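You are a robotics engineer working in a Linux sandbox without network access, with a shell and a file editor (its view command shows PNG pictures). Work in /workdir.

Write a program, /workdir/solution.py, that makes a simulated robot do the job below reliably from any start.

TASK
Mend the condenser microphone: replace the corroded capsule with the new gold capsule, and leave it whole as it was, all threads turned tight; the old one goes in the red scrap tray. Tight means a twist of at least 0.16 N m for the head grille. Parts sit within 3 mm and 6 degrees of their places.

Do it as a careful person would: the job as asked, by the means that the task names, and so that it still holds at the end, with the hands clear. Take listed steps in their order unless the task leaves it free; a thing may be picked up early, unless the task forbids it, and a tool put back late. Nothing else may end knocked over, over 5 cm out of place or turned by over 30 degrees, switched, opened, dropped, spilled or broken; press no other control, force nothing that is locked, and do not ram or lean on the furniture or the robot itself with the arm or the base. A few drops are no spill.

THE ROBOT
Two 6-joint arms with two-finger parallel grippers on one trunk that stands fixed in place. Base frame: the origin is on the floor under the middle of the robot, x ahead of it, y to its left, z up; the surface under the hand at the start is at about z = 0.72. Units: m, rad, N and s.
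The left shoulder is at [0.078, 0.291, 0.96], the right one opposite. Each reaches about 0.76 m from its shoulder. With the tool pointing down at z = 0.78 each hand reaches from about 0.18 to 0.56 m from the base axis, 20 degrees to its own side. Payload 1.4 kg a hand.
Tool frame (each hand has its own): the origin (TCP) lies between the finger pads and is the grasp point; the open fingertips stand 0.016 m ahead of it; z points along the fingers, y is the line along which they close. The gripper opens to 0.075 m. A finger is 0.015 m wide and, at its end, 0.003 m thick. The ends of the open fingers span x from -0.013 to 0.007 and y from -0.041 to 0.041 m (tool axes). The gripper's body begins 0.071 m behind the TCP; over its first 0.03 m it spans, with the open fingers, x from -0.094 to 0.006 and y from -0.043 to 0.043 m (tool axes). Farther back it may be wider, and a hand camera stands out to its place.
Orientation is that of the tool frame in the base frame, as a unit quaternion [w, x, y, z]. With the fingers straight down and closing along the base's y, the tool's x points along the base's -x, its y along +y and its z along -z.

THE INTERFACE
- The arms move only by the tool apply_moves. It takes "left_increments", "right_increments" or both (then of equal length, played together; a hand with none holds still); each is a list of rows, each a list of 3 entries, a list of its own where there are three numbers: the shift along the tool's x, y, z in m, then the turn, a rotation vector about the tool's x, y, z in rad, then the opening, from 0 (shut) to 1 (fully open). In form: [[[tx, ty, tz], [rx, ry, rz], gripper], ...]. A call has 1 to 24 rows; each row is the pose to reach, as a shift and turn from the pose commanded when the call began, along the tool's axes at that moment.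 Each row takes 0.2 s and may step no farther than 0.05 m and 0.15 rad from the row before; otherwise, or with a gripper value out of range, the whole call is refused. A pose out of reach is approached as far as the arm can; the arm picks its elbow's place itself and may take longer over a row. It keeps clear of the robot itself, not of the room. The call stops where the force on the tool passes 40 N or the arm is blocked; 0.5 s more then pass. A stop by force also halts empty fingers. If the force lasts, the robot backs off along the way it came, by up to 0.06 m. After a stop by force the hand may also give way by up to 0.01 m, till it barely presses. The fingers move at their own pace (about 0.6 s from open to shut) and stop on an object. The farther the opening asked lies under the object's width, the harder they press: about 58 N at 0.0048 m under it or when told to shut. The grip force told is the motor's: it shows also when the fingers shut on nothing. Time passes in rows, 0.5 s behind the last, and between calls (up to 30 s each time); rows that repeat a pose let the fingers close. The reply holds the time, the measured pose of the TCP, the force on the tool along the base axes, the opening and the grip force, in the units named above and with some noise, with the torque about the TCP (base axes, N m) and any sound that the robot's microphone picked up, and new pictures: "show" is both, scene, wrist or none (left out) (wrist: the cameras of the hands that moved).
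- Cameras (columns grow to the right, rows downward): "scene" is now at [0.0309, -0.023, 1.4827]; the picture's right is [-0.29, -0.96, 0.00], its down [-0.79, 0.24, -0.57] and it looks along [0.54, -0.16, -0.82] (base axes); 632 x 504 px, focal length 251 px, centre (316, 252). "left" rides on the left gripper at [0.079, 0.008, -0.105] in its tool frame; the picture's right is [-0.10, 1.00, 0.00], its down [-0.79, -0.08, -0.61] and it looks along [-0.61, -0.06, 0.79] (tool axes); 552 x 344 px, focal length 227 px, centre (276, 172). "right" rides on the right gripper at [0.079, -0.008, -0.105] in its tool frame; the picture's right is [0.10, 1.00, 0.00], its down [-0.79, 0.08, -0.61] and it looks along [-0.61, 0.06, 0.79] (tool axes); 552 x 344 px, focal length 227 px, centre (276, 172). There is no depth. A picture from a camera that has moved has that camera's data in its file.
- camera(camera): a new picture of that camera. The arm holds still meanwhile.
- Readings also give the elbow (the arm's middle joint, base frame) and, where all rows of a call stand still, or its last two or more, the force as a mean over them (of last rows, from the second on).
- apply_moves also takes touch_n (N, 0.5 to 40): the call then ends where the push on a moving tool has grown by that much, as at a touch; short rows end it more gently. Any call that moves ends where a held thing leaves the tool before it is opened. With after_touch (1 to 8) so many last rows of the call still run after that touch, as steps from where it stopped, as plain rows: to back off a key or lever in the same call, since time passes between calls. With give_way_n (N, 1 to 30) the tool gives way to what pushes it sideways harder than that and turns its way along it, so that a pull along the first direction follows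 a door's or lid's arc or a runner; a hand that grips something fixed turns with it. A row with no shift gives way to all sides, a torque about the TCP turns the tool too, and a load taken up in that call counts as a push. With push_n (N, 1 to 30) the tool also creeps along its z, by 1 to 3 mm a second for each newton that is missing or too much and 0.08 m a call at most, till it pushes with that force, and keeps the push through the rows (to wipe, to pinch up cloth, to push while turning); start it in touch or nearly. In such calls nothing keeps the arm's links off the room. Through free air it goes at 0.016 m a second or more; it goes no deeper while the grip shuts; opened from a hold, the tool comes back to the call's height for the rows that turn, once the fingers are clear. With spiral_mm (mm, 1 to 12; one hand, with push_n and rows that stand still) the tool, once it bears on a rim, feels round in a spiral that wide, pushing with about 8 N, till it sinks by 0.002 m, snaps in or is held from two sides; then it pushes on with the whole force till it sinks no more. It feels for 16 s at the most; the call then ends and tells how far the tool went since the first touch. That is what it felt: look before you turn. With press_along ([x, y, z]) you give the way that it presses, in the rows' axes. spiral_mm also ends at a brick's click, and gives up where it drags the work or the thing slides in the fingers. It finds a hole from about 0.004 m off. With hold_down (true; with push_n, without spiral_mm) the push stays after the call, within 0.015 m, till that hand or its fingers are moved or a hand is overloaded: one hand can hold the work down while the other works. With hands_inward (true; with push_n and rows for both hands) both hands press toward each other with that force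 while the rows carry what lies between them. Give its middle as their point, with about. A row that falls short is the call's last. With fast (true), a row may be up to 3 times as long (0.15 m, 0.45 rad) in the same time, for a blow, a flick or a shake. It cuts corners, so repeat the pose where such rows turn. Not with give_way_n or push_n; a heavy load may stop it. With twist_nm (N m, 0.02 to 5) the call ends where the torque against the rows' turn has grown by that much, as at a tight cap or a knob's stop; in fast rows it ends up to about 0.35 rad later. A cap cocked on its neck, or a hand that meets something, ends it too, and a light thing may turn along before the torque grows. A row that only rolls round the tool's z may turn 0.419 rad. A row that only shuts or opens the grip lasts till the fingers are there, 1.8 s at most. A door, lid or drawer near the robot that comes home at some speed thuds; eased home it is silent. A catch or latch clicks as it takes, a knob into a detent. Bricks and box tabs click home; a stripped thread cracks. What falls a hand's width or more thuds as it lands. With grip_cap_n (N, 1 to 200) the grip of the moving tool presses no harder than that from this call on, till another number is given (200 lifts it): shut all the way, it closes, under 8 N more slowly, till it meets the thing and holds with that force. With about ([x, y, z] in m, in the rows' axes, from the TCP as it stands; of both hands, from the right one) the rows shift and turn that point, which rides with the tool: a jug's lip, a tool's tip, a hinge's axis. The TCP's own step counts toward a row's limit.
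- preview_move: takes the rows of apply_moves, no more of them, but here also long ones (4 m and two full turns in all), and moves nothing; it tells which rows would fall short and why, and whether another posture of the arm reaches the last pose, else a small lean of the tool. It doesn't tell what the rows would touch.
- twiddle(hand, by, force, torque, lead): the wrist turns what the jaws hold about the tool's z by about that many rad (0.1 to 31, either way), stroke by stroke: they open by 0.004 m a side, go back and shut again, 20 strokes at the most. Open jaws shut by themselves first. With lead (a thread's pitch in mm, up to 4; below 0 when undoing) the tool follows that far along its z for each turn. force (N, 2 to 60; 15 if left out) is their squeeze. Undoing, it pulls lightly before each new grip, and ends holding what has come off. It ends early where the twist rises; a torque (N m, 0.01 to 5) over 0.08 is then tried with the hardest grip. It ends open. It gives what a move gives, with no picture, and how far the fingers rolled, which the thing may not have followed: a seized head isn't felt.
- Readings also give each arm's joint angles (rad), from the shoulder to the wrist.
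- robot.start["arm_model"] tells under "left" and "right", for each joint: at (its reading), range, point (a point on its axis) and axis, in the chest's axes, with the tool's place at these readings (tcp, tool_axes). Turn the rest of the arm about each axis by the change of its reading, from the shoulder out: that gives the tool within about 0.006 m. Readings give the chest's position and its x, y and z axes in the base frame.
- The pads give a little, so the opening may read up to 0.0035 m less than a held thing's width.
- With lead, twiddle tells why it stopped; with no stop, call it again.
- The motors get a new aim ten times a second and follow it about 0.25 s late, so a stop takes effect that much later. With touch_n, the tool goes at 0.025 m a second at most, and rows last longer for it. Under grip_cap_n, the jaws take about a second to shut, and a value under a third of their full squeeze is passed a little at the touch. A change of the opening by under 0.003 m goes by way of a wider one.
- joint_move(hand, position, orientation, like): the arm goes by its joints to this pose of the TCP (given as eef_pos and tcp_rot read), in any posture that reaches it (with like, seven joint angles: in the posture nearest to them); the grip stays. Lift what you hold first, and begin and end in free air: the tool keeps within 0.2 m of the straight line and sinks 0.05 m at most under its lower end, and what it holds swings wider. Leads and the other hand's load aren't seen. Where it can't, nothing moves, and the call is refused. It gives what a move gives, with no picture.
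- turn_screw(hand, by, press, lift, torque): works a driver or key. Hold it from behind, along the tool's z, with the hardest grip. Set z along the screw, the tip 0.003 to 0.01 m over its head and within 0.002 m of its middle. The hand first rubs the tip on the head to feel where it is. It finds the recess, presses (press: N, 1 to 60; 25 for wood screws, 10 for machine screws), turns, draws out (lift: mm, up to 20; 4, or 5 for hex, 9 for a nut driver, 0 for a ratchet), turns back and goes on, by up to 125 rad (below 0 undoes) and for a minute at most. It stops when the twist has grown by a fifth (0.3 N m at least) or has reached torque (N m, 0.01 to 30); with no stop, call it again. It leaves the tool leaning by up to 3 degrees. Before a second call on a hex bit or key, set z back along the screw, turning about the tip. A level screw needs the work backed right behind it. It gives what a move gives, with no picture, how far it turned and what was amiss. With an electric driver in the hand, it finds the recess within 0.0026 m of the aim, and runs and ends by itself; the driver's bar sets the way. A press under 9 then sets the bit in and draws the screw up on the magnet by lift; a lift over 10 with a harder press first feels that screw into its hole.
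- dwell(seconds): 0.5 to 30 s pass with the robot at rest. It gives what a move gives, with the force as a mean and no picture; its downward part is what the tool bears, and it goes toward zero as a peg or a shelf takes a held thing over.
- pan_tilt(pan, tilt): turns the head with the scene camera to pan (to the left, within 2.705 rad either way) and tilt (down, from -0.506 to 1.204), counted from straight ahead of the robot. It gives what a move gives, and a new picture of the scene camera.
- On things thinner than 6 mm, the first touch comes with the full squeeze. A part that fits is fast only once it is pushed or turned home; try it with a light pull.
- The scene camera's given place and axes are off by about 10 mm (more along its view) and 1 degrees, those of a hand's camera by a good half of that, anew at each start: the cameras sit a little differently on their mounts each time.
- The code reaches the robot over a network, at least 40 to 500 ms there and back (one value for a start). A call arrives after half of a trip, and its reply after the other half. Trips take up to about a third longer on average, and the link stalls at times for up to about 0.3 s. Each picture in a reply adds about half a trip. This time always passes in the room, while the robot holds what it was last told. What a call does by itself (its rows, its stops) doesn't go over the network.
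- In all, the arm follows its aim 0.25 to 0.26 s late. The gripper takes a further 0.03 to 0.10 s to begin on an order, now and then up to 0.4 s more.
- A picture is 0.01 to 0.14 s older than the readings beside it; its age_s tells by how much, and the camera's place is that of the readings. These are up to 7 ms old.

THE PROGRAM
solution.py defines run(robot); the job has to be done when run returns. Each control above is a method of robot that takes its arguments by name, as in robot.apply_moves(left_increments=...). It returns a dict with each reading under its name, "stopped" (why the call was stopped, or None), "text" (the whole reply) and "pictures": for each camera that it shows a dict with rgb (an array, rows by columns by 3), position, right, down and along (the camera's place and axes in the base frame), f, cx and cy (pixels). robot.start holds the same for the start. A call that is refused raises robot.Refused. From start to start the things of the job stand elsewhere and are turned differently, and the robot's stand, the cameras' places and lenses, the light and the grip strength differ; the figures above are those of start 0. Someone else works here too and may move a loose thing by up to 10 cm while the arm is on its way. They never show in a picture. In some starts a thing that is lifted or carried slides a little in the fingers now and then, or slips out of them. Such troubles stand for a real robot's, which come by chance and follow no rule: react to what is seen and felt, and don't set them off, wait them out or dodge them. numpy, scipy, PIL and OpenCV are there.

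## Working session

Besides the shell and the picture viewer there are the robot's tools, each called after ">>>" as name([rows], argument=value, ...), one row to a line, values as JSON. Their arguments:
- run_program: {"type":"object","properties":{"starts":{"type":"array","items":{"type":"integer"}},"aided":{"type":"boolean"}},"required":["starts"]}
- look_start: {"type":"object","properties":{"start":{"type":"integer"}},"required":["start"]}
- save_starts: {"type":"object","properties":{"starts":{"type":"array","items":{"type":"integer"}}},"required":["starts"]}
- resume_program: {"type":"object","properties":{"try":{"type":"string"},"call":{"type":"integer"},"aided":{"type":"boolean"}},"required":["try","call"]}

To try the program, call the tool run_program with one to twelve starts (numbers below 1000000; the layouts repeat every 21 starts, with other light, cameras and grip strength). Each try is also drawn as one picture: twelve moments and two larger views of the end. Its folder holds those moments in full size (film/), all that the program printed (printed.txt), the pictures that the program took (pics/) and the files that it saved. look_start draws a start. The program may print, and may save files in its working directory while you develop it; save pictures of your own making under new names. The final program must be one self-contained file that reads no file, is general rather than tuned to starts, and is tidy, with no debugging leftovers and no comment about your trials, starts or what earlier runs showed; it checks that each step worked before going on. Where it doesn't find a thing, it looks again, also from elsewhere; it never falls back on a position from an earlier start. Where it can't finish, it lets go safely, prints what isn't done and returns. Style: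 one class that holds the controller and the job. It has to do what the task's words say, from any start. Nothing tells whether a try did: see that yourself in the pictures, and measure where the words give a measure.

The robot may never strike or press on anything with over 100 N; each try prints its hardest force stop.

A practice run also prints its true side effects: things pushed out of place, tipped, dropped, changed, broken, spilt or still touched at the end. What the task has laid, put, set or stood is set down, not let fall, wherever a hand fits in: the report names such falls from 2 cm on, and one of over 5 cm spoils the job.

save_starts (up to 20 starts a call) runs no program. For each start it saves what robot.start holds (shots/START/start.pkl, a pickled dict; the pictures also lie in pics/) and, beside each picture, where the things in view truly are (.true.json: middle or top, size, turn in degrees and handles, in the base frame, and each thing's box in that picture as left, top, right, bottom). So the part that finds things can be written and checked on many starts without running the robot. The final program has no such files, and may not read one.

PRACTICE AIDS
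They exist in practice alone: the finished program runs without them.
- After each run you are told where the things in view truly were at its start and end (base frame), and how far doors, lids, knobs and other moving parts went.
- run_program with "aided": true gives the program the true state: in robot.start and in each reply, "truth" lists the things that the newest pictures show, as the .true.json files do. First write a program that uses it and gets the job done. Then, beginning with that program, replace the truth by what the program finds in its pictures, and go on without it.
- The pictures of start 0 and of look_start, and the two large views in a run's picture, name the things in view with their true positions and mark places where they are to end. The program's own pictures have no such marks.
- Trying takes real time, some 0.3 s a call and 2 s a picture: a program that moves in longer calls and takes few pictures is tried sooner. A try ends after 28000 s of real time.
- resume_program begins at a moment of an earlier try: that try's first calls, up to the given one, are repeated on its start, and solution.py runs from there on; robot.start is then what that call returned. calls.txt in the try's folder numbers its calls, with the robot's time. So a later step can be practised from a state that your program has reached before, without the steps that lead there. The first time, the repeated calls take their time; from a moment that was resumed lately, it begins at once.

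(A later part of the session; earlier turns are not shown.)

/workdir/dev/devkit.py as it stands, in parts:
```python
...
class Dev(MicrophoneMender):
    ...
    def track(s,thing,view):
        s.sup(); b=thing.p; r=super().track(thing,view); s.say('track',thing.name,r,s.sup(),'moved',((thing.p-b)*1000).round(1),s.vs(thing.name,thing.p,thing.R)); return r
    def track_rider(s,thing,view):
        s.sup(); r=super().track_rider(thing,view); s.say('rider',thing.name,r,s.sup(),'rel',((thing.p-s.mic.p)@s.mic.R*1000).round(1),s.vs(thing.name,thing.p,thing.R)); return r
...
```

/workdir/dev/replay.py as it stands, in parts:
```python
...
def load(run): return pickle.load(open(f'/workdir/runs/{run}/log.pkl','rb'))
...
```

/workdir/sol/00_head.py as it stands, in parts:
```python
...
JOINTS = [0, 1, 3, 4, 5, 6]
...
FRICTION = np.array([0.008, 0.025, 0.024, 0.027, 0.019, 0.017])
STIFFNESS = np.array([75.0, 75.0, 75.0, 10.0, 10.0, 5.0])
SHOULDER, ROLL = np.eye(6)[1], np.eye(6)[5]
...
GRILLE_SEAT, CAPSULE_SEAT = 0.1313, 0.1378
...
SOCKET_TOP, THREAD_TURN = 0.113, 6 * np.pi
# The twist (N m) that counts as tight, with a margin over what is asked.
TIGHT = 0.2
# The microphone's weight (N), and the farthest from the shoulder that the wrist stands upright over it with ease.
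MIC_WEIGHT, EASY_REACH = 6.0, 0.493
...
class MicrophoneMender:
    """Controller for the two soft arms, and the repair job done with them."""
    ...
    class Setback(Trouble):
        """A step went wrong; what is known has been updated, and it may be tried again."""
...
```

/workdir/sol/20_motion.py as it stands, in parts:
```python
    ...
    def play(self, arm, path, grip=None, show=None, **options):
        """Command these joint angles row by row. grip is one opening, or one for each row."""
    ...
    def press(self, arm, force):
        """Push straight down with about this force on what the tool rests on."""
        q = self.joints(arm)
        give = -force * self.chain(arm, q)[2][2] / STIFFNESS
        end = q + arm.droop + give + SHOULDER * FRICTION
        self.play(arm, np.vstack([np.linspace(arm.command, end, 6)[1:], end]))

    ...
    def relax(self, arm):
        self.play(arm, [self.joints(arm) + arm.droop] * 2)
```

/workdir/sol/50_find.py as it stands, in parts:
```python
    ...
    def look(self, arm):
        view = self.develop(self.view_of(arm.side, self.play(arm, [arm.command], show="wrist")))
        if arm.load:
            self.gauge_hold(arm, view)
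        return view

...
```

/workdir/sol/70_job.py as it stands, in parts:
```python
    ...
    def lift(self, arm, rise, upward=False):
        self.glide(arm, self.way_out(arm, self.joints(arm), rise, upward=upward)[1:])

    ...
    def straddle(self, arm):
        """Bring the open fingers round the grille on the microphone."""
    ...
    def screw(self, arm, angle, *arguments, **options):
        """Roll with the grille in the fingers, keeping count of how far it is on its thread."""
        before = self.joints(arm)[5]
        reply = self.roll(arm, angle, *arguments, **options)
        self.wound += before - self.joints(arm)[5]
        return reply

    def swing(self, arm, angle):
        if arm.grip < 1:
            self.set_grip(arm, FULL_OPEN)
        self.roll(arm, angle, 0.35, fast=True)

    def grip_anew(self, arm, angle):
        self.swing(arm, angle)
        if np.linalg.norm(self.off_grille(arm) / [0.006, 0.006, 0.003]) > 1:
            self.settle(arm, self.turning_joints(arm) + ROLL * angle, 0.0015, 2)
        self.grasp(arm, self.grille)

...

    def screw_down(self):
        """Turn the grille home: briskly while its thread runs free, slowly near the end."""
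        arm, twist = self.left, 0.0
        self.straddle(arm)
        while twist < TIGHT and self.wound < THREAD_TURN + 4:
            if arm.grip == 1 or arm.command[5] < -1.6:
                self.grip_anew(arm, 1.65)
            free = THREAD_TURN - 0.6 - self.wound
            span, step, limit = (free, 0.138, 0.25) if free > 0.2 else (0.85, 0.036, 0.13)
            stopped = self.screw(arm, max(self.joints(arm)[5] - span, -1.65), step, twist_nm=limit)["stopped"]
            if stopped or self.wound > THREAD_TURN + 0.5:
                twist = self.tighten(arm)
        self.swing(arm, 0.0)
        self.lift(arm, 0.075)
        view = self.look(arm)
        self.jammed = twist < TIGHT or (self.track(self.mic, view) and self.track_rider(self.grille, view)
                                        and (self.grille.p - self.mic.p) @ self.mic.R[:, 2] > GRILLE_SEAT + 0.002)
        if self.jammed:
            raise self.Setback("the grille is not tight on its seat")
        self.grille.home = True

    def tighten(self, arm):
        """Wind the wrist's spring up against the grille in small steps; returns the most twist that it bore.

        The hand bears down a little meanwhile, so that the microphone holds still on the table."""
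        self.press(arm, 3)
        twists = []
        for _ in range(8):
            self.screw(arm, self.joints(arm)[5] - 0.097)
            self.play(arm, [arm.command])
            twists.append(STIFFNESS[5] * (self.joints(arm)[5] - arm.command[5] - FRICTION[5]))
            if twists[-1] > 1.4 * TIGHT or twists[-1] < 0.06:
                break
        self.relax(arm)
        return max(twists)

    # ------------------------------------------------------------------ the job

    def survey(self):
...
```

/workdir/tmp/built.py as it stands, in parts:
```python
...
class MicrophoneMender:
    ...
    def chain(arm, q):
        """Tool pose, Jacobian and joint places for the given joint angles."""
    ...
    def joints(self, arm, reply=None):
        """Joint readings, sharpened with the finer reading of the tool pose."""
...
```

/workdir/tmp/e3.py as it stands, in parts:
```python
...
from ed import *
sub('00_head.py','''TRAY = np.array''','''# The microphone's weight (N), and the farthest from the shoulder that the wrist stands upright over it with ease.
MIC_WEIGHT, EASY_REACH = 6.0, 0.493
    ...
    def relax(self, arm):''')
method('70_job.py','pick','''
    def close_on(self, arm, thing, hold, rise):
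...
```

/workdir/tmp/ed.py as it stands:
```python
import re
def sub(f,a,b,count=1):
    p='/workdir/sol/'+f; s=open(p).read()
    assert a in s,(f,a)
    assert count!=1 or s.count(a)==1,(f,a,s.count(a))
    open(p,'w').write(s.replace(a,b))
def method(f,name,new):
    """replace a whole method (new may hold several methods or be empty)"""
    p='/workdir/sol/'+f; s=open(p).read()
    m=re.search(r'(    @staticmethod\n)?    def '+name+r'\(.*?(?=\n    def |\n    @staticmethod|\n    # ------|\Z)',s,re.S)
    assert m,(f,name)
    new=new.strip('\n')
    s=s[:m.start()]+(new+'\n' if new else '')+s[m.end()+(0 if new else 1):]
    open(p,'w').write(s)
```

```bash
cd /workdir && cat > tmp/c5.py <<'EOF'
import sys,pickle,numpy as np,glob
src=''.join(open(f).read() for f in sorted(glob.glob('sol/*.py'))); exec(src)
import re
D=pickle.load(open('runs/027_start3/log.pkl','rb')); arm=pickle.loads(list(D['snaps'].values())[-1])['left']
txt=open('runs/027_start3/dev.txt').read()
for g in re.finditer(r'\[(\d+) t=\d+\] (FREE|REV|FWD) \n \[\[(.*?)\]\n \[(.*?)\]',txt):
    lag=np.array(g[4].split(),float)/1000; n=int(g[1]); T=[]
    for i in range(n-len(lag)+1,n+1):
        r=D['log'][i-D['base']][2]; q=np.array(r['left_joint angles'])[JOINTS]; J=MicrophoneMender.chain(arm,q)[2]
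        T.append((-J.T@np.r_[r['left_contact_force'],r['left_torque']])[5])
    print(g[2],np.polyfit(lag,T,1).round(3),np.round(T,2))
EOF
python tmp/c5.py
```

```text
FREE [-1.368  0.066] [0.05 0.07 0.02 0.03 0.06 0.04]
REV [ 9.307 -0.045] [0.12 0.34 0.37 0.36 0.49 0.38 0.4  0.39 0.37 0.36 0.4  0.38 0.42 0.4
 0.35 0.36 0.28 0.33 0.3  0.3  0.22 0.28 0.19 0.25 0.15 0.16 0.19 0.21]
FWD [12.563  0.285] [-0.06 -0.1  -0.09 -0.09 -0.18 -0.16 -0.14 -0.13 -0.2  -0.15 -0.18 -0.16
 -0.2  -0.26 -0.21 -0.23 -0.22 -0.17 -0.25 -0.36 -0.31 -0.31 -0.42 -0.29
 -0.36 -0.32 -0.36 -0.39 -0.36 -0.42 -0.5  -0.57 -0.55 -0.49]
REV [10.175 -0.131] [0.1  0.31 0.33 0.39 0.34 0.33 0.34 0.31 0.38 0.39 0.42 0.33]
```

```bash
cd /workdir && cat > tmp/e4.py <<'EOF'
import sys; sys.path.insert(0,'tmp')
from ed import *
sub('00_head.py','10.0, 10.0, 5.0])','10.0, 10.0, 10.0])')
sub('00_head.py','''# The twist (N m) that counts as tight, with a margin over what is asked.
TIGHT = 0.2
''','''# Twists (N m): one that counts as tight, with a margin over what is asked, and one that only the thread's end bears.
TIGHT, DEAD_STOP = 0.25, 0.55
''')
method('70_job.py','screw_down','''
    def screw_down(self):
        """Turn the grille home: briskly while its thread runs free, slowly near the end."""
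        arm, tight = self.left, False
        self.straddle(arm)
        while not tight and self.wound < THREAD_TURN + 3:
            if arm.grip == 1 or arm.command[5] < -1.6:
                self.grip_anew(arm, 1.65)
            free = THREAD_TURN - 0.6 - self.wound
            span, step, limit = (free, 0.138, 0.25) if free > 0.2 else (0.85, 0.036, 0.13)
            stopped = self.screw(arm, max(self.joints(arm)[5] - span, -1.65), step, twist_nm=limit)["stopped"]
            if stopped or self.wound > THREAD_TURN + 0.2:
                tight = self.tighten(arm)
        self.swing(arm, 0.0)
        self.lift(arm, 0.075)
        view = self.look(arm)
        self.jammed = not tight or (self.track(self.mic, view) and self.track_rider(self.grille, view)
                                    and (self.grille.p - self.mic.p) @ self.mic.R[:, 2] > GRILLE_SEAT + 0.0025)
        if self.jammed:
            raise self.Setback("the grille is not tight on its seat")
        self.grille.home = True
''')
method('70_job.py','tighten','''
    def tighten(self, arm):
        """Wind the wrist's spring up against the grille in small steps, and tell whether it came tight.

        The hand bears down a little meanwhile, so that the microphone holds still on the table."""
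        self.press(arm, 3)
        firm = 0
        for _ in range(13):
            self.screw(arm, self.joints(arm)[5] - 0.097)
            self.play(arm, [arm.command])
            twist = STIFFNESS[5] * (self.joints(arm)[5] - arm.command[5] - FRICTION[5])
            firm += twist > TIGHT and self.wound > THREAD_TURN - 0.3
            if not 0.1 < twist < DEAD_STOP or firm == 8:
                break
        self.relax(arm)
        return twist >= DEAD_STOP or firm == 8
''')
EOF
python tmp/e4.py; dev/mk.sh dev/job.py; rm -rf tmp/sol_v3; cp -r sol tmp/sol_v3
```

```text
(no output)
```

>>> run_program(starts=[15,47,40,32,21,48,35,41], aided=true)

```text
start 15: the program ran to its end; ended at 198 s after 77 calls; force stops 0; side effects: none; picture: runs/028_start15/film.png
truly, at the start (base frame, m): microphone body middle [0.542, 0.181, 0.777], turned -103.0 degrees; gold capsule middle [0.567, 0.092, 0.744], turned -96.0 degrees; head grille middle [0.542, 0.181, 0.852], turned -103.0 degrees; red scrap tray top [0.56, -0.256, 0.724], turned -69.0 degrees; capsule holder middle [0.553, 0.293, 0.729], turned -91.0 degrees; red scrap tray middle [0.56, -0.256, 0.732], turned -69.0 degrees
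truly, at the end (base frame, m): microphone body middle [0.532, 0.183, 0.777], turned -103.0 degrees; gold capsule middle [0.567, 0.092, 0.744], turned -96.0 degrees; head grille middle [0.532, 0.183, 0.852], turned -103.0 degrees; red scrap tray top [0.56, -0.256, 0.724], turned -69.0 degrees; capsule holder middle [0.553, 0.293, 0.729], turned -91.0 degrees; yellow jack plug middle [0.708, 0.339, 0.727], turned 180.0 degrees; yellow jack plug middle [0.743, 0.339, 0.727], turned 180.0 degrees; green jack plug middle [0.775, 0.339, 0.727], turned 180.0 degrees; green jack plug middle [0.81, 0.339, 0.727], turned 180.0 degrees; microphone leaflet middle [0.847, 0.015, 0.853], turned -103.0 degrees; yellow session lead middle [0.725, 0.475, 0.723]; red jack plug middle [0.842, 0.339, 0.727], turned 180.0 degrees; red scrap tray middle [0.56, -0.256, 0.732], turned -69.0 degrees
Trying again: the microphone is not where it was.
Trying again: the microphone is not where it was.
Trying again: the microphone is not where it was.
Trying again: the microphone is not where it was.
Trying again: the microphone is not where it was.
EXC lay(arm, np.vstack([path] + [path[-1]] * hold), **options)
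           ~~~~~~~~~^^^^^^^^^^^^^^^^^^^^^^^^^^^^^^^^^^^^^^^^^^^^^^^^^^^^^^^
  File "solution.py", line 270, in play
    reply = self.call("apply_moves", **{arm.side + "_increments": rows}, **options)
  File "solution.py", line 1650, in call
    if s.state['time']>globals().get('CAP',1000) or s.__dict__.get('_setbacks',0)>globals().get('MAXSET',4): raise RuntimeError('dev cap')
                                                                                                             ^^^^^^^^^^^^^^^^^^^^^^^^^^^^^
RuntimeError: dev cap

start 47: the program ran to its end; ended at 181 s after 61 calls; force stops 2, the hardest at 43 N; side effects: mc grille is still touched; picture: runs/028_start47/film.png
truly, at the start (base frame, m): microphone body middle [0.5, 0.049, 0.777], turned -96.0 degrees; gold capsule middle [0.478, -0.055, 0.744], turned -145.0 degrees; head grille middle [0.5, 0.049, 0.852], turned -96.0 degrees; red scrap tray top [0.479, -0.298, 0.724], turned -88.0 degrees; capsule holder middle [0.488, 0.232, 0.729], turned -102.0 degrees; red scrap tray middle [0.479, -0.298, 0.732], turned -88.0 degrees; yellow jack plug middle [0.608, 0.289, 0.727], turned 180.0 degrees
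truly, at the end (base frame, m): microphone body middle [0.325, 0.156, 0.777], turned -81.0 degrees; gold capsule middle [0.478, -0.055, 0.744], turned -145.0 degrees; head grille middle [0.325, 0.156, 0.852], turned -80.0 degrees; red scrap tray top [0.479, -0.298, 0.724], turned -88.0 degrees; capsule holder middle [0.488, 0.232, 0.729], turned -102.0 degrees; yellow jack plug middle [0.608, 0.289, 0.727], turned 180.0 degrees; yellow jack plug middle [0.643, 0.289, 0.727], turned 180.0 degrees; red scrap tray middle [0.479, -0.298, 0.732], turned -88.0 degrees; green jack plug middle [0.675, 0.289, 0.727], turned 180.0 degrees; yellow session lead middle [0.625, 0.425, 0.723]; green jack plug middle [0.71, 0.289, 0.727], turned 180.0 degrees; microphone leaflet middle [0.723, -0.012, 0.853], turned -86.0 degrees
Trying again: the microphone is not where it was.
Trying again: the grille is not on the microphone.
Trying again: the left arm was stopped: stopped in row 9 (left hand): the arm was blocked; the commanded pose is now the measured one.
Trying again: the left arm was stopped: stopped in row 5 (left hand): the force on the tool passed its limit at 40 N (the readings are from after the stop); the commanded pose is now the measured one.
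Trying again: the left arm was stopped: stopped in row 7 (left hand): the force on the tool passed its limit at 43 N (the readings are from after the stop); the commanded pose is now the measured one.
EXC ath[-1] + arm.droop]), **options)
           ~~~~~~~~~^^^^^^^^^^^^^^^^^^^^^^^^^^^^^^^^^^^^^^^^^^^^^^^^^^^^^^^^^^^^^^^^^^^^^^^^^^^^^^^^
  File "solution.py", line 270, in play
    reply = self.call("apply_moves", **{arm.side + "_increments": rows}, **options)
  File "solution.py", line 1650, in call
    if s.state['time']>globals().get('CAP',1000) or s.__dict__.get('_setbacks',0)>globals().get('MAXSET',4): raise RuntimeError('dev cap')
                                                                                                             ^^^^^^^^^^^^^^^^^^^^^^^^^^^^^
RuntimeError: dev cap

start 40: the program ran to its end; ended at 710 s after 264 calls; force stops 0; side effects: none; picture: runs/028_start40/film.png
truly, at the start (base frame, m): microphone body middle [0.516, 0.084, 0.777], turned -71.0 degrees; gold capsule middle [0.358, 0.298, 0.744], turned 45.0 degrees; head grille middle [0.516, 0.084, 0.852], turned -71.0 degrees; red scrap tray top [0.5, -0.158, 0.724], turned -111.0 degrees; capsule holder middle [0.491, 0.324, 0.729], turned -61.0 degrees; red scrap tray middle [0.5, -0.158, 0.732], turned -111.0 degrees; yellow jack plug middle [0.608, 0.389, 0.727], turned 180.0 degrees
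truly, at the end (base frame, m): microphone body middle [0.496, 0.095, 0.777], turned -77.0 degrees; head grille middle [0.496, 0.095, 0.852], turned -7.0 degrees; corroded capsule middle [0.504, -0.16, 0.732], turned -123.0 degrees; red scrap tray top [0.5, -0.158, 0.724], turned -111.0 degrees; capsule holder middle [0.491, 0.324, 0.729], turned -61.0 degrees; yellow jack plug middle [0.608, 0.389, 0.727], turned 180.0 degrees
Trying again: the grille is not where it was.
Trying again: the grille is not on the microphone.
The corroded capsule is in the scrap tray.
The gold capsule is seated.
The grille is screwed back on tight.

start 32: the program ran to its end; ended at 787 s after 266 calls; force stops 0; side effects: none; picture: runs/028_start32/film.png
truly, at the start (base frame, m): microphone body middle [0.519, 0.148, 0.777], turned -58.0 degrees; gold capsule middle [0.546, 0.269, 0.744], turned 46.0 degrees; head grille middle [0.519, 0.148, 0.852], turned -58.0 degrees; red scrap tray top [0.523, -0.172, 0.724], turned -71.0 degrees; capsule holder middle [0.471, 0.342, 0.729], turned -98.0 degrees; red scrap tray middle [0.523, -0.172, 0.732], turned -71.0 degrees; yellow jack plug middle [0.608, 0.389, 0.727], turned 180.0 degrees
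truly, at the end (base frame, m): microphone body middle [0.519, 0.148, 0.777], turned -59.0 degrees; head grille middle [0.519, 0.148, 0.852], turned -99.0 degrees; corroded capsule middle [0.548, -0.16, 0.732], turned -74.0 degrees; red scrap tray top [0.524, -0.172, 0.724], turned -71.0 degrees; capsule holder middle [0.471, 0.342, 0.729], turned -98.0 degrees; yellow jack plug middle [0.608, 0.389, 0.727], turned 180.0 degrees
Trying again: the corroded capsule is out of reach.
Trying again: the corroded capsule is out of reach.
Trying again: the corroded capsule cannot be put down as it is held.
Trying again: the scrap tray is not where it was.
The corroded capsule is in the scrap tray.
The gold capsule is seated.
The grille is screwed back on tight.

start 21: the program ran to its end; ended at 475 s after 164 calls; force stops 0; side effects: none; picture: runs/028_start21/film.png
truly, at the start (base frame, m): microphone body middle [0.328, 0.123, 0.777], turned -42.0 degrees; gold capsule middle [0.444, 0.087, 0.744], turned -42.0 degrees; head grille middle [0.328, 0.123, 0.852], turned -42.0 degrees; red scrap tray top [0.437, -0.241, 0.724], turned -109.0 degrees; capsule holder middle [0.439, 0.299, 0.729], turned -61.0 degrees; red scrap tray middle [0.437, -0.241, 0.732], turned -109.0 degrees; yellow jack plug middle [0.558, 0.339, 0.727], turned 180.0 degrees; yellow jack plug middle [0.593, 0.339, 0.727], turned 180.0 degrees
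truly, at the end (base frame, m): microphone body middle [0.329, 0.124, 0.777], turned -41.0 degrees; gold capsule middle [0.329, 0.124, 0.85], turned -41.0 degrees; head grille middle [0.202, 0.274, 0.753], turned 37.0 degrees; corroded capsule middle [0.444, -0.259, 0.739], turned 5.0 degrees; red scrap tray top [0.437, -0.241, 0.724], turned -109.0 degrees; capsule holder middle [0.439, 0.299, 0.729], turned -61.0 degrees; red scrap tray middle [0.437, -0.241, 0.732], turned -109.0 degrees; yellow jack plug middle [0.558, 0.339, 0.727], turned 180.0 degrees; yellow session lead middle [0.575, 0.475, 0.723]; yellow jack plug middle [0.593, 0.339, 0.727], turned 180.0 degrees
Trying again: the grille is not where it was.
Trying again: the grille is not on the microphone.
Stopping: no way to bring the grille to its place.
The corroded capsule is in the scrap tray.
The gold capsule is seated.
Not done: the grille is not screwed back on tight.

start 48: the program ran to its end; ended at 576 s after 211 calls; force stops 0; side effects: none; picture: runs/028_start48/film.png
truly, at the start (base frame, m): microphone body middle [0.476, 0.1, 0.777], turned -58.0 degrees; gold capsule middle [0.655, 0.246, 0.744], turned 177.0 degrees; head grille middle [0.476, 0.1, 0.852], turned -58.0 degrees; red scrap tray top [0.546, -0.258, 0.724], turned -89.0 degrees; capsule holder middle [0.563, 0.27, 0.729], turned -90.0 degrees; red scrap tray middle [0.546, -0.258, 0.732], turned -89.0 degrees
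truly, at the end (base frame, m): microphone body middle [0.479, 0.097, 0.777], turned -65.0 degrees; head grille middle [0.479, 0.097, 0.852], turned 63.0 degrees; corroded capsule middle [0.548, -0.25, 0.732], turned -89.0 degrees; red scrap tray top [0.546, -0.258, 0.724], turned -89.0 degrees; capsule holder middle [0.563, 0.27, 0.729], turned -90.0 degrees; red scrap tray middle [0.546, -0.258, 0.732], turned -89.0 degrees
Trying again: the corroded capsule is out of reach.
The corroded capsule is in the scrap tray.
The gold capsule is seated.
The grille is screwed back on tight.

start 35: the program ran to its end; ended at 530 s after 220 calls; force stops 0; side effects: none; picture: runs/028_start35/film.png
truly, at the start (base frame, m): microphone body middle [0.323, 0.179, 0.777], turned -76.0 degrees; gold capsule middle [0.43, 0.209, 0.728], turned 180.0 degrees; head grille middle [0.323, 0.179, 0.852], turned -76.0 degrees; red scrap tray top [0.454, -0.015, 0.724], turned 58.0 degrees; capsule holder middle [0.418, 0.292, 0.729], turned -96.0 degrees; red scrap tray middle [0.454, -0.015, 0.732], turned 58.0 degrees; teal band t-shirt middle [0.724, -0.41, 0.755], its own corners (two of the hem, then the upper outer ends) [[0.643, -0.405, 0.722], [0.719, -0.387, 0.721], [0.74, -0.508, 0.721], [0.663, -0.337, 0.723]], the middle of its top edge [0.816, -0.463, 0.722], 17% lying open; yellow jack plug middle [0.558, 0.34, 0.727], turned -180.0 degrees; yellow jack plug middle [0.592, 0.34, 0.727], turned 180.0 degrees; green jack plug middle [0.625, 0.34, 0.727], turned -180.0 degrees; yellow session lead middle [0.575, 0.475, 0.723]; microphone leaflet middle [0.708, 0.022, 0.853], turned -83.0 degrees
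truly, at the end (base frame, m): microphone body middle [0.327, 0.175, 0.777], turned -85.0 degrees; head grille middle [0.327, 0.175, 0.852], turned -135.0 degrees; corroded capsule middle [0.466, -0.03, 0.732], turned -145.0 degrees; red scrap tray top [0.454, -0.015, 0.724], turned 58.0 degrees; capsule holder middle [0.418, 0.292, 0.729], turned -96.0 degrees; yellow jack plug middle [0.558, 0.34, 0.727], turned -180.0 degrees; yellow session lead middle [0.575, 0.475, 0.723]; yellow jack plug middle [0.592, 0.34, 0.727], turned 180.0 degrees
The corroded capsule is in the scrap tray.
The gold capsule is seated.
The grille is screwed back on tight.

start 41: the program ran to its end; ended at 454 s after 188 calls; force stops 0; side effects: none; picture: runs/028_start41/film.png
truly, at the start (base frame, m): microphone body middle [0.37, 0.159, 0.777], turned -144.0 degrees; gold capsule middle [0.472, 0.432, 0.744], turned 83.0 degrees; head grille middle [0.37, 0.159, 0.852], turned -144.0 degrees; red scrap tray top [0.496, -0.188, 0.724], turned -114.0 degrees; capsule holder middle [0.468, 0.32, 0.729], turned -97.0 degrees; red scrap tray middle [0.496, -0.188, 0.732], turned -114.0 degrees
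truly, at the end (base frame, m): microphone body middle [0.373, 0.157, 0.777], turned -150.0 degrees; head grille middle [0.373, 0.157, 0.852], turned -15.0 degrees; corroded capsule middle [0.499, -0.198, 0.732], turned -121.0 degrees; red scrap tray top [0.496, -0.188, 0.724], turned -114.0 degrees; capsule holder middle [0.468, 0.32, 0.729], turned -97.0 degrees; yellow jack plug middle [0.608, 0.39, 0.727], turned -180.0 degrees; yellow session lead middle [0.625, 0.525, 0.723]; red scrap tray middle [0.496, -0.188, 0.732], turned -114.0 degrees
The corroded capsule is in the scrap tray.
The gold capsule is seated.
The grille is screwed back on tight.
```

```bash
cd /workdir; ls runs | tail -12; wc -l sol/*.py; cat sol/00_head.py sol/10_kin.py sol/20_motion.py
```

```text
024_start3
025_start3
026_start3
027_start3
028_start15
028_start21
028_start32
028_start35
028_start40
028_start41
028_start47
028_start48
  155 sol/00_head.py
   85 sol/10_kin.py
  147 sol/20_motion.py
  157 sol/30_calib.py
  173 sol/40_fit.py
  250 sol/50_find.py
  208 sol/60_plan.py
  458 sol/70_job.py
 1633 total
"""Mend the condenser microphone: swap its corroded capsule for the gold one."""
from types import SimpleNamespace as Record

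import cv2
import numpy as np
from scipy import ndimage
from scipy.optimize import least_squares
from scipy.spatial import cKDTree
from scipy.spatial.transform import Rotation

UP = np.array([0.0, 0.0, 1.0])
TABLE = 0.72
FULL_OPEN = 0.075
JOINTS = [0, 1, 3, 4, 5, 6]
# How far friction lets each joint rest from its command (rad).
FRICTION = np.array([0.008, 0.025, 0.024, 0.027, 0.019, 0.017])
STIFFNESS = np.array([75.0, 75.0, 75.0, 10.0, 10.0, 10.0])
SHOULDER, ROLL = np.eye(6)[1], np.eye(6)[5]
# Signs with which the joints' dithers largely cancel at the tool.
DITHER = np.array([1, 1, -1, 1, 1, 1])
FINGERTIP = np.array([0.003, 0.0395, 0.016])
# Tool poses (x, y, z, yaw, lean) of the left hand for its calibration; mirrored for the right.
SURVEY = [(0.27, 0.22, 0.97, -0.2, 0.15), (0.30, 0.05, 0.99, -0.3, 0.5), (0.36, 0.03, 0.97, 0.6, 0.3),
          (0.46, 0.08, 0.99, 0.1, 0.65), (0.47, 0.16, 0.97, -0.6, 0.4), (0.36, 0.20, 1.05, -0.9, 0.7),
          (0.35, 0.14, 0.98, 0.1, 0.75), (0.32, 0.28, 1.05, 0.5, 0.7), (0.43, 0.30, 0.97, 0.4, 0.3),
          (0.48, 0.36, 0.99, -0.3, 0.7), (0.42, 0.42, 0.97, -0.9, 0.35), (0.30, 0.42, 0.98, -0.7, 0.6),
          (0.25, 0.45, 0.98, 0.0, 0.2)]
LOOKOUTS = [(0, 2, 10), (1, 12, 11), (4, 8, 6)]
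# The wrist rolls about a line this far beside the TCP, so the grille is turned there.
ROLL_AXIS = np.array([-0.044, 0.0, -0.009])

# Outline of one finger, y counted from its pad, and of the gripper's body (tool axes).
FINGER = np.array([(0.005, 0, 0.016), (0.005, 0.003, 0.016), (-0.003, 0, 0.016), (0.006, 0.017, -0.045),
                   (0.006, 0.028, -0.066), (-0.02, 0, -0.003), (-0.094, 0, -0.07)])
PALM = np.array([(x, y, z) for x in (-0.094, 0.008) for y in (-0.046, 0.046) for z in (-0.11, -0.063)])

# Brightness, yellowness and glitter of the surfaces, the table's being (1, 0, 0).
TONES = dict(table=(1.0, 0, 0), black=(0.33, 0, 0), green=(0.36, 0, 0), mesh=(0.4, 0, 0), steel=(0.85, 0, 0),
             band=(0.7, 0, 0), dome=(0.9, 0, 1), white=(1.05, 0, 0), gold=(0.75, 0.7, 0), hole=(0.45, 0.1, 0))
# Things are made of frustums: surface, radius at each end, and the ends (a number is a height on the axis).
BODY = [("black", 0.0458, 0.0458, 0.0023, 0.0138), ("black", 0.0302, 0.0302, 0.0138, 0.0407),
        ("steel", 0.026, 0.026, 0.0407, 0.098), ("black", 0.0262, 0.0262, 0.0824, 0.086),
        ("gold", 0.0227, 0.0227, 0.098, 0.1037), ("gold", 0.0227, 0.0222, 0.1037, 0.1049),
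        ("white", 0.0113, 0.0113, 0.1049, 0.113), ("hole", 0.0064, 0.0064, 0.113, 0.1131)]
# Corners of the knob on the microphone's side, with x toward its front.
KNOB = np.array([(x, y, z) for x in (-0.008, 0.008) for y in (0.046, 0.058) for z in (0.027, 0.043)])
GRILLE = [("band", 0.0265, 0.0265, -0.0333, -0.0196), ("mesh", 0.0265, 0.0263, -0.0196, 0.0215),
          ("band", 0.0263, 0.0258, 0.0215, 0.0307), ("dome", 0.0258, 0.0258, 0.0307, 0.0308)]
STEM = [("gold", 0.0055, 0.0055, -0.0315, -0.0241), ("black", 0.0097, 0.0097, -0.0241, -0.021),
        ("black", 0.0097, 0.005, -0.021, -0.015)]
DISC = (0.01685, 0.01685, (0, -0.0041, 0), (0, 0.0041, 0))
# Heights over the table of the middles of the screwed-down grille and of the seated capsule's disc.
GRILLE_SEAT, CAPSULE_SEAT = 0.1313, 0.1378
WHOLE = BODY[:4] + [(name, first, last, low + GRILLE_SEAT, high + GRILLE_SEAT) for name, first, last, low, high in GRILLE]
# Ways to rest on the table: height of the thing's origin, its tilt, and how many headings look different.
CAPSULE_RESTS = [(0.0317, (0, 0, 0), 8), (0.0063, (1.70, 0, 0), 16), (0.01685, (0, 1.21, 0), 16)]
GRILLE_RESTS = [(0.0333, (0, 0, 0), 1), (0.0265, (np.pi / 2, 0, 0), 16), (0.0333, (np.pi, 0, 0), 1)]
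# The height of the grille's foot where it meets the boss, and where it sits on the start of the thread.
BOSS_TOP, THREAD_START = 0.105, 0.1033
SOCKET_TOP, THREAD_TURN = 0.113, 6 * np.pi
# Twists (N m): one that counts as tight, with a margin over what is asked, and one that only the thread's end bears.
TIGHT, DEAD_STOP = 0.25, 0.55
# The microphone's weight (N), and the farthest from the shoulder that the wrist stands upright over it with ease.
MIC_WEIGHT, EASY_REACH = 6.0, 0.493
TRAY = np.array([0.13, 0.11, 0.025])

# The share of a thing's edges that a picture must show for the thing to count as seen.
FAIR_FIT = 0.47
CELL = 0.004
GRID = np.stack(np.meshgrid(np.arange(0.16, 0.8, CELL), np.arange(-0.56, 0.68, CELL), [0.0], indexing="ij"), -1)[:, :, 0]


def unit(v):
    v = np.asarray(v, float)
    return v / np.maximum(np.linalg.norm(v, axis=-1, keepdims=True), 1e-12)


def wrap(angle, period=2 * np.pi):
    return (angle + period / 2) % period - period / 2


def ramp(value, zero, one):
    return np.clip((value - zero) / (one - zero), 0, 1)


def lattice(*axes):
    return np.stack(np.meshgrid(*axes, indexing="ij"), -1).reshape(-1, len(axes))


def cross(a, b):
    return np.stack([a[..., 1] * b[..., 2] - a[..., 2] * b[..., 1],
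                     a[..., 2] * b[..., 0] - a[..., 0] * b[..., 2],
                     a[..., 0] * b[..., 1] - a[..., 1] * b[..., 0]], -1)


def turn(rotvec):
    return cv2.Rodrigues(np.array(rotvec, float))[0]


def rotvec_of(matrix):
    return Rotation.from_matrix(matrix).as_rotvec()


def heading(angle):
    return np.array([np.cos(angle), np.sin(angle), 0.0])


def bearing(v):
    return np.arctan2(v[1], v[0])


def wires(corners, count=5):
    """Points along all lines between the corners."""
    return np.vstack([np.linspace(a, b, count) for i, a in enumerate(corners) for b in corners[:i]])


def tool_axes(yaw, lean=0.0, roll=0.0):
    """Fingers down, leaning by lean toward the heading yaw; the camera trails on the other side."""
    return turn([0, 0, yaw]) @ turn([0, -lean, 0]) @ np.diag([-1.0, 1.0, -1.0]) @ turn([0, 0, roll])


FINGER_WIRES, PALM_WIRES = wires(FINGER), wires(PALM, 4)


class MicrophoneMender:
    """Controller for the two soft arms, and the repair job done with them."""

    class Trouble(Exception):
        """The job cannot go on."""

    class Setback(Trouble):
        """A step went wrong; what is known has been updated, and it may be tried again."""

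    def __init__(self, robot):
        self.robot = robot
        self.state = robot.start
        self.arms = {side: self.make_arm(side) for side in ("left", "right")}
        self.left = self.arms["left"]
        self.mic = self.make_thing("microphone", BODY, "dark", [(0.0, (0, 0, 0), 1)], heart=0.012)
        self.grille = self.make_thing("grille", GRILLE, "dark", GRILLE_RESTS, on="thread", width=0.05, squeeze=30,
                                      opening=0.075, seat=THREAD_START + 0.0333, play=(0.01, 0.015, 0.01))
        self.old, self.gold = (
            self.make_thing(name, STEM + [(colour,) + DISC], stain, CAPSULE_RESTS, on=on, width=0.0325, squeeze=200,
                            opening=0.054, seat=CAPSULE_SEAT, play=(0.06, 0.1, 0.06))
            for name, colour, stain, on in (("corroded capsule", "green", "dark", "mic"), ("gold capsule", "gold", "gold", "lost")))
        self.things = [self.mic, self.grille, self.old, self.gold]
        self.tray = Record(p=None, R=None)
        self.level = TABLE
        self.table = np.ones(GRID.shape[:2], bool)
        self.clutter = np.zeros((0, 3))
        self.facing = None
        self.wound, self.jammed = THREAD_TURN, False
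        self.heard = ""
        self.doubt = 0
        self.random = np.random.default_rng(0)

    # ------------------------------------------------------------------ kinematics

    def make_arm(self, side):
        start = self.robot.start
        model = start["arm_model"][side]
        chest, axes = np.array(start["chest position"]), np.array(start["chest axes"]).T
        arm = Record(
            side=side,
            at=np.array(model["at"])[JOINTS],
            limits=np.array(model["range"])[JOINTS],
            points=np.array(model["point"])[JOINTS] @ axes.T + chest,
            axes=unit(np.array(model["axis"])[JOINTS] @ axes.T),
            tcp=axes @ model["tcp"] + chest,
            tcp_axes=Rotation.from_matrix(axes @ np.array(model["tool_axes"]).T).as_matrix(),
            offsets=np.zeros(6),
            shift=np.zeros(3),
            droop=np.array([0, -0.005, -0.006, 0, 0, 0]),
            calibrated=False,
            load=None,
            grip=min(1.0, start[side + "_width"] / FULL_OPEN))
        picture = start["pictures"][side]
        p, R = self.read_pose(arm, start)
        arm.camera_at = R.T @ (picture["position"] - p)
        arm.camera_axes = Rotation.from_matrix(R.T @ self.picture_axes(picture)).as_matrix()
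        arm.command = self.joints(arm, start)
        return arm

    @staticmethod
    def picture_axes(picture):
        return np.array([picture["right"], picture["down"], picture["along"]]).T

    @staticmethod
    def read_pose(arm, reply):
        w, x, y, z = reply[arm.side + "_tcp_rot"]
        return np.array(reply[arm.side + "_eef_pos"]), Rotation.from_quat([x, y, z, w]).as_matrix()

    @staticmethod
    def chain(arm, q):
        """Tool pose, Jacobian and joint places for the given joint angles."""
        R, t = np.eye(3), np.zeros(3)
        places, axes = np.empty((6, 3)), np.empty((6, 3))
        for i in range(6):
            places[i], axes[i] = R @ arm.points[i] + t, R @ arm.axes[i]
            R = R @ turn(arm.axes[i] * (q[i] - arm.at[i]))
            t = places[i] - R @ arm.points[i]
        p = R @ arm.tcp + t
        return p, R @ arm.tcp_axes, np.vstack([cross(axes, p - places).T, axes.T]), places

    def joints(self, arm, reply=None):
        """Joint readings, sharpened with the finer reading of the tool pose."""
        reply = reply or self.state
        q = np.array(reply[arm.side + "_joint angles"])[JOINTS]
        p, R, J, _ = self.chain(arm, q)
        p_read, R_read = self.read_pose(arm, reply)
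        weight = np.repeat([5.0, 0.75], 3)
        Jw = J * weight[:, None]
        gap = weight * np.r_[p_read - p, rotvec_of(R_read @ R.T)]
        return q + np.linalg.solve(Jw.T @ Jw + np.eye(6), Jw.T @ gap)

    def pose(self, arm, q=None):
        """Where the tool truly is at these joint readings (by default the present ones)."""
        p, R = self.chain(arm, (self.joints(arm) if q is None else q) + arm.offsets)[:2]
        return p + arm.shift, R

    def solve(self, arm, p, R, seed=None, margin=0.04):
        """Joint readings that truly put the tool at this pose, or None."""
        if seed is None:
            swing = bearing(p - arm.points[0]) - bearing(arm.tcp - arm.points[0])
            seed = [arm.at[0] + swing * arm.axes[0, 2], 1.0, 1.5, 0.4, 1.57, 0.0]
        q = np.array(seed, float)
        weight = np.repeat([1.0, 0.2], 3)
        for _ in range(40):
            p_now, R_now, J, _ = self.chain(arm, q + arm.offsets)
            gap = weight * np.r_[p - arm.shift - p_now, cv2.Rodrigues(R @ R_now.T)[0].ravel()]
            if np.abs(gap).max() < 2e-5:
                return q
            Jw = J * weight[:, None]
            step = np.linalg.solve(Jw.T @ Jw + 1e-5 * np.eye(6), Jw.T @ gap)
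            moved = np.clip(q + step * min(1.0, 0.5 / np.abs(step).max()),
                            arm.limits[:, 0] + margin, arm.limits[:, 1] - margin)
            if np.abs(moved - q).max() < 1e-5:
                break
            q = moved
        return None

    # ------------------------------------------------------------------ motion

    def call(self, name, **arguments):
        reply = getattr(self.robot, name)(**arguments)
        if "left_eef_pos" in reply:
            self.state = reply
        self.heard += str(reply.get("heard", ""))
        return reply

    def play(self, arm, path, grip=None, show=None, **options):
        """Command these joint angles row by row. grip is one opening, or one for each row."""
        grips = np.broadcast_to(arm.grip if grip is None else grip, len(path))
        path = np.clip(path, arm.limits[:, 0] + 0.003, arm.limits[:, 1] - 0.003)
        longest = np.array([0.045, 0.14]) * (3 if options.get("fast") else 1)
        steps, about = [], np.array(options.get("about", np.zeros(3)))
        for before, q, opening in zip(np.vstack([arm.command, path]), path, grips):
            speed = self.chain(arm, (before + q) / 2)[2] @ (q - before)
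            count = 1 + int(np.max(np.linalg.norm(speed.reshape(2, 3), axis=1) / longest))
            steps += [(part, float(opening)) for part in np.linspace(before, q, count + 1)[1:]]
        while steps:
            p0, R0 = self.chain(arm, arm.command)[:2]
            rows = []
            for q, opening in steps[:24]:
                p, R = self.chain(arm, q)[:2]
                rows.append([(R0.T @ (p + R @ about - p0) - about).tolist(), rotvec_of(R0.T @ R).tolist(), opening])
            steps = steps[24:]
            if show and not steps:
                options["show"] = show
            reply = self.call("apply_moves", **{arm.side + "_increments": rows}, **options)
            arm.command, arm.grip = q, opening
            halted = reply["stopped"] or any("out of reach" in key for key in reply)
            if halted:
                arm.command = self.joints(arm)
            if arm.load and reply[arm.side + "_width"] < 0.004:
                thing, arm.load = arm.load, None
                thing.p, thing.on = None, "lost"
                raise self.Setback(f"the {thing.name} slipped out of the fingers")
            if halted and "twist_nm" in options:
                break
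            if halted:
                raise self.Setback(f"the {arm.side} arm was stopped: {reply['stopped']}")
        return reply

    def sweep(self, arm, corners, step=0.035):
        """Rows along a joint path from the present command, eased at both ends."""
        corners = np.vstack([arm.command, corners])
        lengths = [0.0]
        for a, b in zip(corners, corners[1:]):
            speeds = [self.chain(arm, a + (b - a) * t)[2] @ (b - a) for t in (0.0, 0.5, 1.0)]
            lengths.append(1e-6 + max(max(np.linalg.norm(v[:3]) / step, np.linalg.norm(v[3:]) / (3.5 * step)) for v in speeds))
        along = np.cumsum(lengths)
        pace = np.ones(int(along[-1]) + 3)
        pace[[0, -1]] = 0.5
        marks = np.cumsum(pace) / pace.sum() * along[-1]
        return np.array([np.interp(marks, along, column) for column in corners.T]).T

    def travel(self, arm, corners, step=0.035, hold=2, **options):
        path = self.sweep(arm, corners, step)
        return self.play(arm, np.vstack([path] + [path[-1]] * hold), **options)

    def shake_in(self, arm, q, chosen=1):
        """Come to rest at a command with a fading dither, which takes the chosen joints' friction out."""
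        sizes = np.linspace(1.5, 0.7, 20) * np.tile([1, 1, -1, -1], 5)
        self.play(arm, [q + FRICTION * DITHER * chosen * size for size in sizes] + [q, q], fast=True)

    def settle(self, arm, q, tolerance=0.001, tries=3):
        """Bring the joint readings to q."""
        for _ in range(tries):
            self.shake_in(arm, q + arm.droop)
            miss = q - self.joints(arm)
            arm.droop = np.clip(arm.droop + 0.6 * miss, -0.05, 0.05)
            gap = self.chain(arm, q)[2] @ miss
            if np.linalg.norm(gap[:3] * [1, 1, 0.4]) < tolerance and np.linalg.norm(gap[3:]) < 8 * tolerance:
                break

    def glide(self, arm, path, hold=2, **options):
        """Follow joint readings closely, each joint led by its own friction."""
        path = np.vstack([self.joints(arm), path])
        lead = 0.9 * FRICTION * np.tanh(np.diff(path, axis=0) / 0.002)
        rows = path[1:] + arm.droop + lead
        return self.play(arm, np.vstack([rows] + [rows[-1]] * hold + [path[-1] + arm.droop]), **options)

    def set_grip(self, arm, width, force=None, **options):
        if force:
            options["grip_cap_n"] = force
        return self.play(arm, [arm.command] * (4 if width == 0 else 2), np.clip(width / FULL_OPEN, 0, 1), **options)

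    def way_out(self, arm, q, rise, pivot=np.zeros(3), spacing=0.01, upward=False):
        """Joint readings that lift a load, or draw the empty hand back; it leans about the pivot to spare its reach."""
        p, R = self.pose(arm, q)
        way = UP if upward or arm.load else -R[:, 2]
        pivot = self.foot(arm) if arm.load else pivot
        lean = np.r_[0, 0, 0, unit(cross(p - arm.points[0], UP))]
        low, high = np.minimum(arm.limits[:, 0] + 0.04, q), np.maximum(arm.limits[:, 1] - 0.04, q)
        low[2], path = min(0.8, q[2]), [q]
        for height in np.linspace(0, rise, 2 + int(rise / spacing))[1:]:
            for _ in range(3):
                p_now, R_now, J, _ = self.chain(arm, q + arm.offsets)
                J[:3] += cross(J[3:].T, R_now @ pivot).T
                gap = np.r_[p + way * height + (R - R_now) @ pivot - arm.shift - p_now, rotvec_of(R @ R_now.T)]
                step, tip = np.linalg.solve(J.T @ J + 1e-7 * np.eye(6), J.T @ np.c_[gap, lean]).T
                needs = (np.clip(q + step, low, high) - q - step) / (tip + 1e-9)
                q = np.clip(q + step + tip * np.clip(needs[2:4].max(), 0, 0.5), low, high)
            path.append(q)

    @staticmethod
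    def foot(arm):
        """The middle of the load's lower end, in the tool's axes."""
        return arm.hold.p + arm.hold.R[:, 2] * arm.load.shape.skin[:, 2].min()

    def lever(self, arm, q):
        """How far the tool sinks for each radian of the shoulder."""
        return -self.chain(arm, q)[2][2, 1]

    def lower(self, arm, depth):
        """Sink by the shoulder alone, so that the other joints stay where friction holds them."""
        q = self.joints(arm)
        start, end = (arm.command + SHOULDER * (q[1] + arm.droop[1] + lead - arm.command[1])
                      for lead in (0.7 * FRICTION[1], FRICTION[1] + depth / self.lever(arm, q)))
        self.play(arm, np.vstack([np.linspace(start, end, 2 + int(depth / 0.003)), end]))

    def press(self, arm, force):
        """Push straight down with about this force on what the tool rests on."""
        q = self.joints(arm)
        give = -force * self.chain(arm, q)[2][2] / STIFFNESS
        end = q + arm.droop + give + SHOULDER * FRICTION
        self.play(arm, np.vstack([np.linspace(arm.command, end, 6)[1:], end]))

    def wiggle(self, arm):
        """Stir the tool round in a small spiral by the wrist."""
        centre, angles = arm.command, np.arange(20) * np.pi / 3
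        sizes = FRICTION[3:5] + np.linspace(0.003, 0.018, 20)[:, None]
        rows = np.tile(centre, (22, 1))
        rows[:20, 3:5] += sizes * np.c_[np.cos(angles), np.sin(angles)]
        self.play(arm, rows, fast=True)

    def feel_round(self, arm):
        """The robot's own spiral search; a touch after it makes the command known again."""
        rows = arm.side + "_increments"
        if not self.call("apply_moves", **{rows: [[[0, 0, 0], [0, 0, 0], arm.grip]] * 3}, push_n=4, spiral_mm=5)["stopped"]:
            self.call("apply_moves", **{rows: [[[0, 0, 0.004 * k], [0, 0, 0], arm.grip] for k in range(1, 9)]}, touch_n=0.5)
        arm.command = self.joints(arm)

    def relax(self, arm):
        self.play(arm, [self.joints(arm) + arm.droop] * 2)
```

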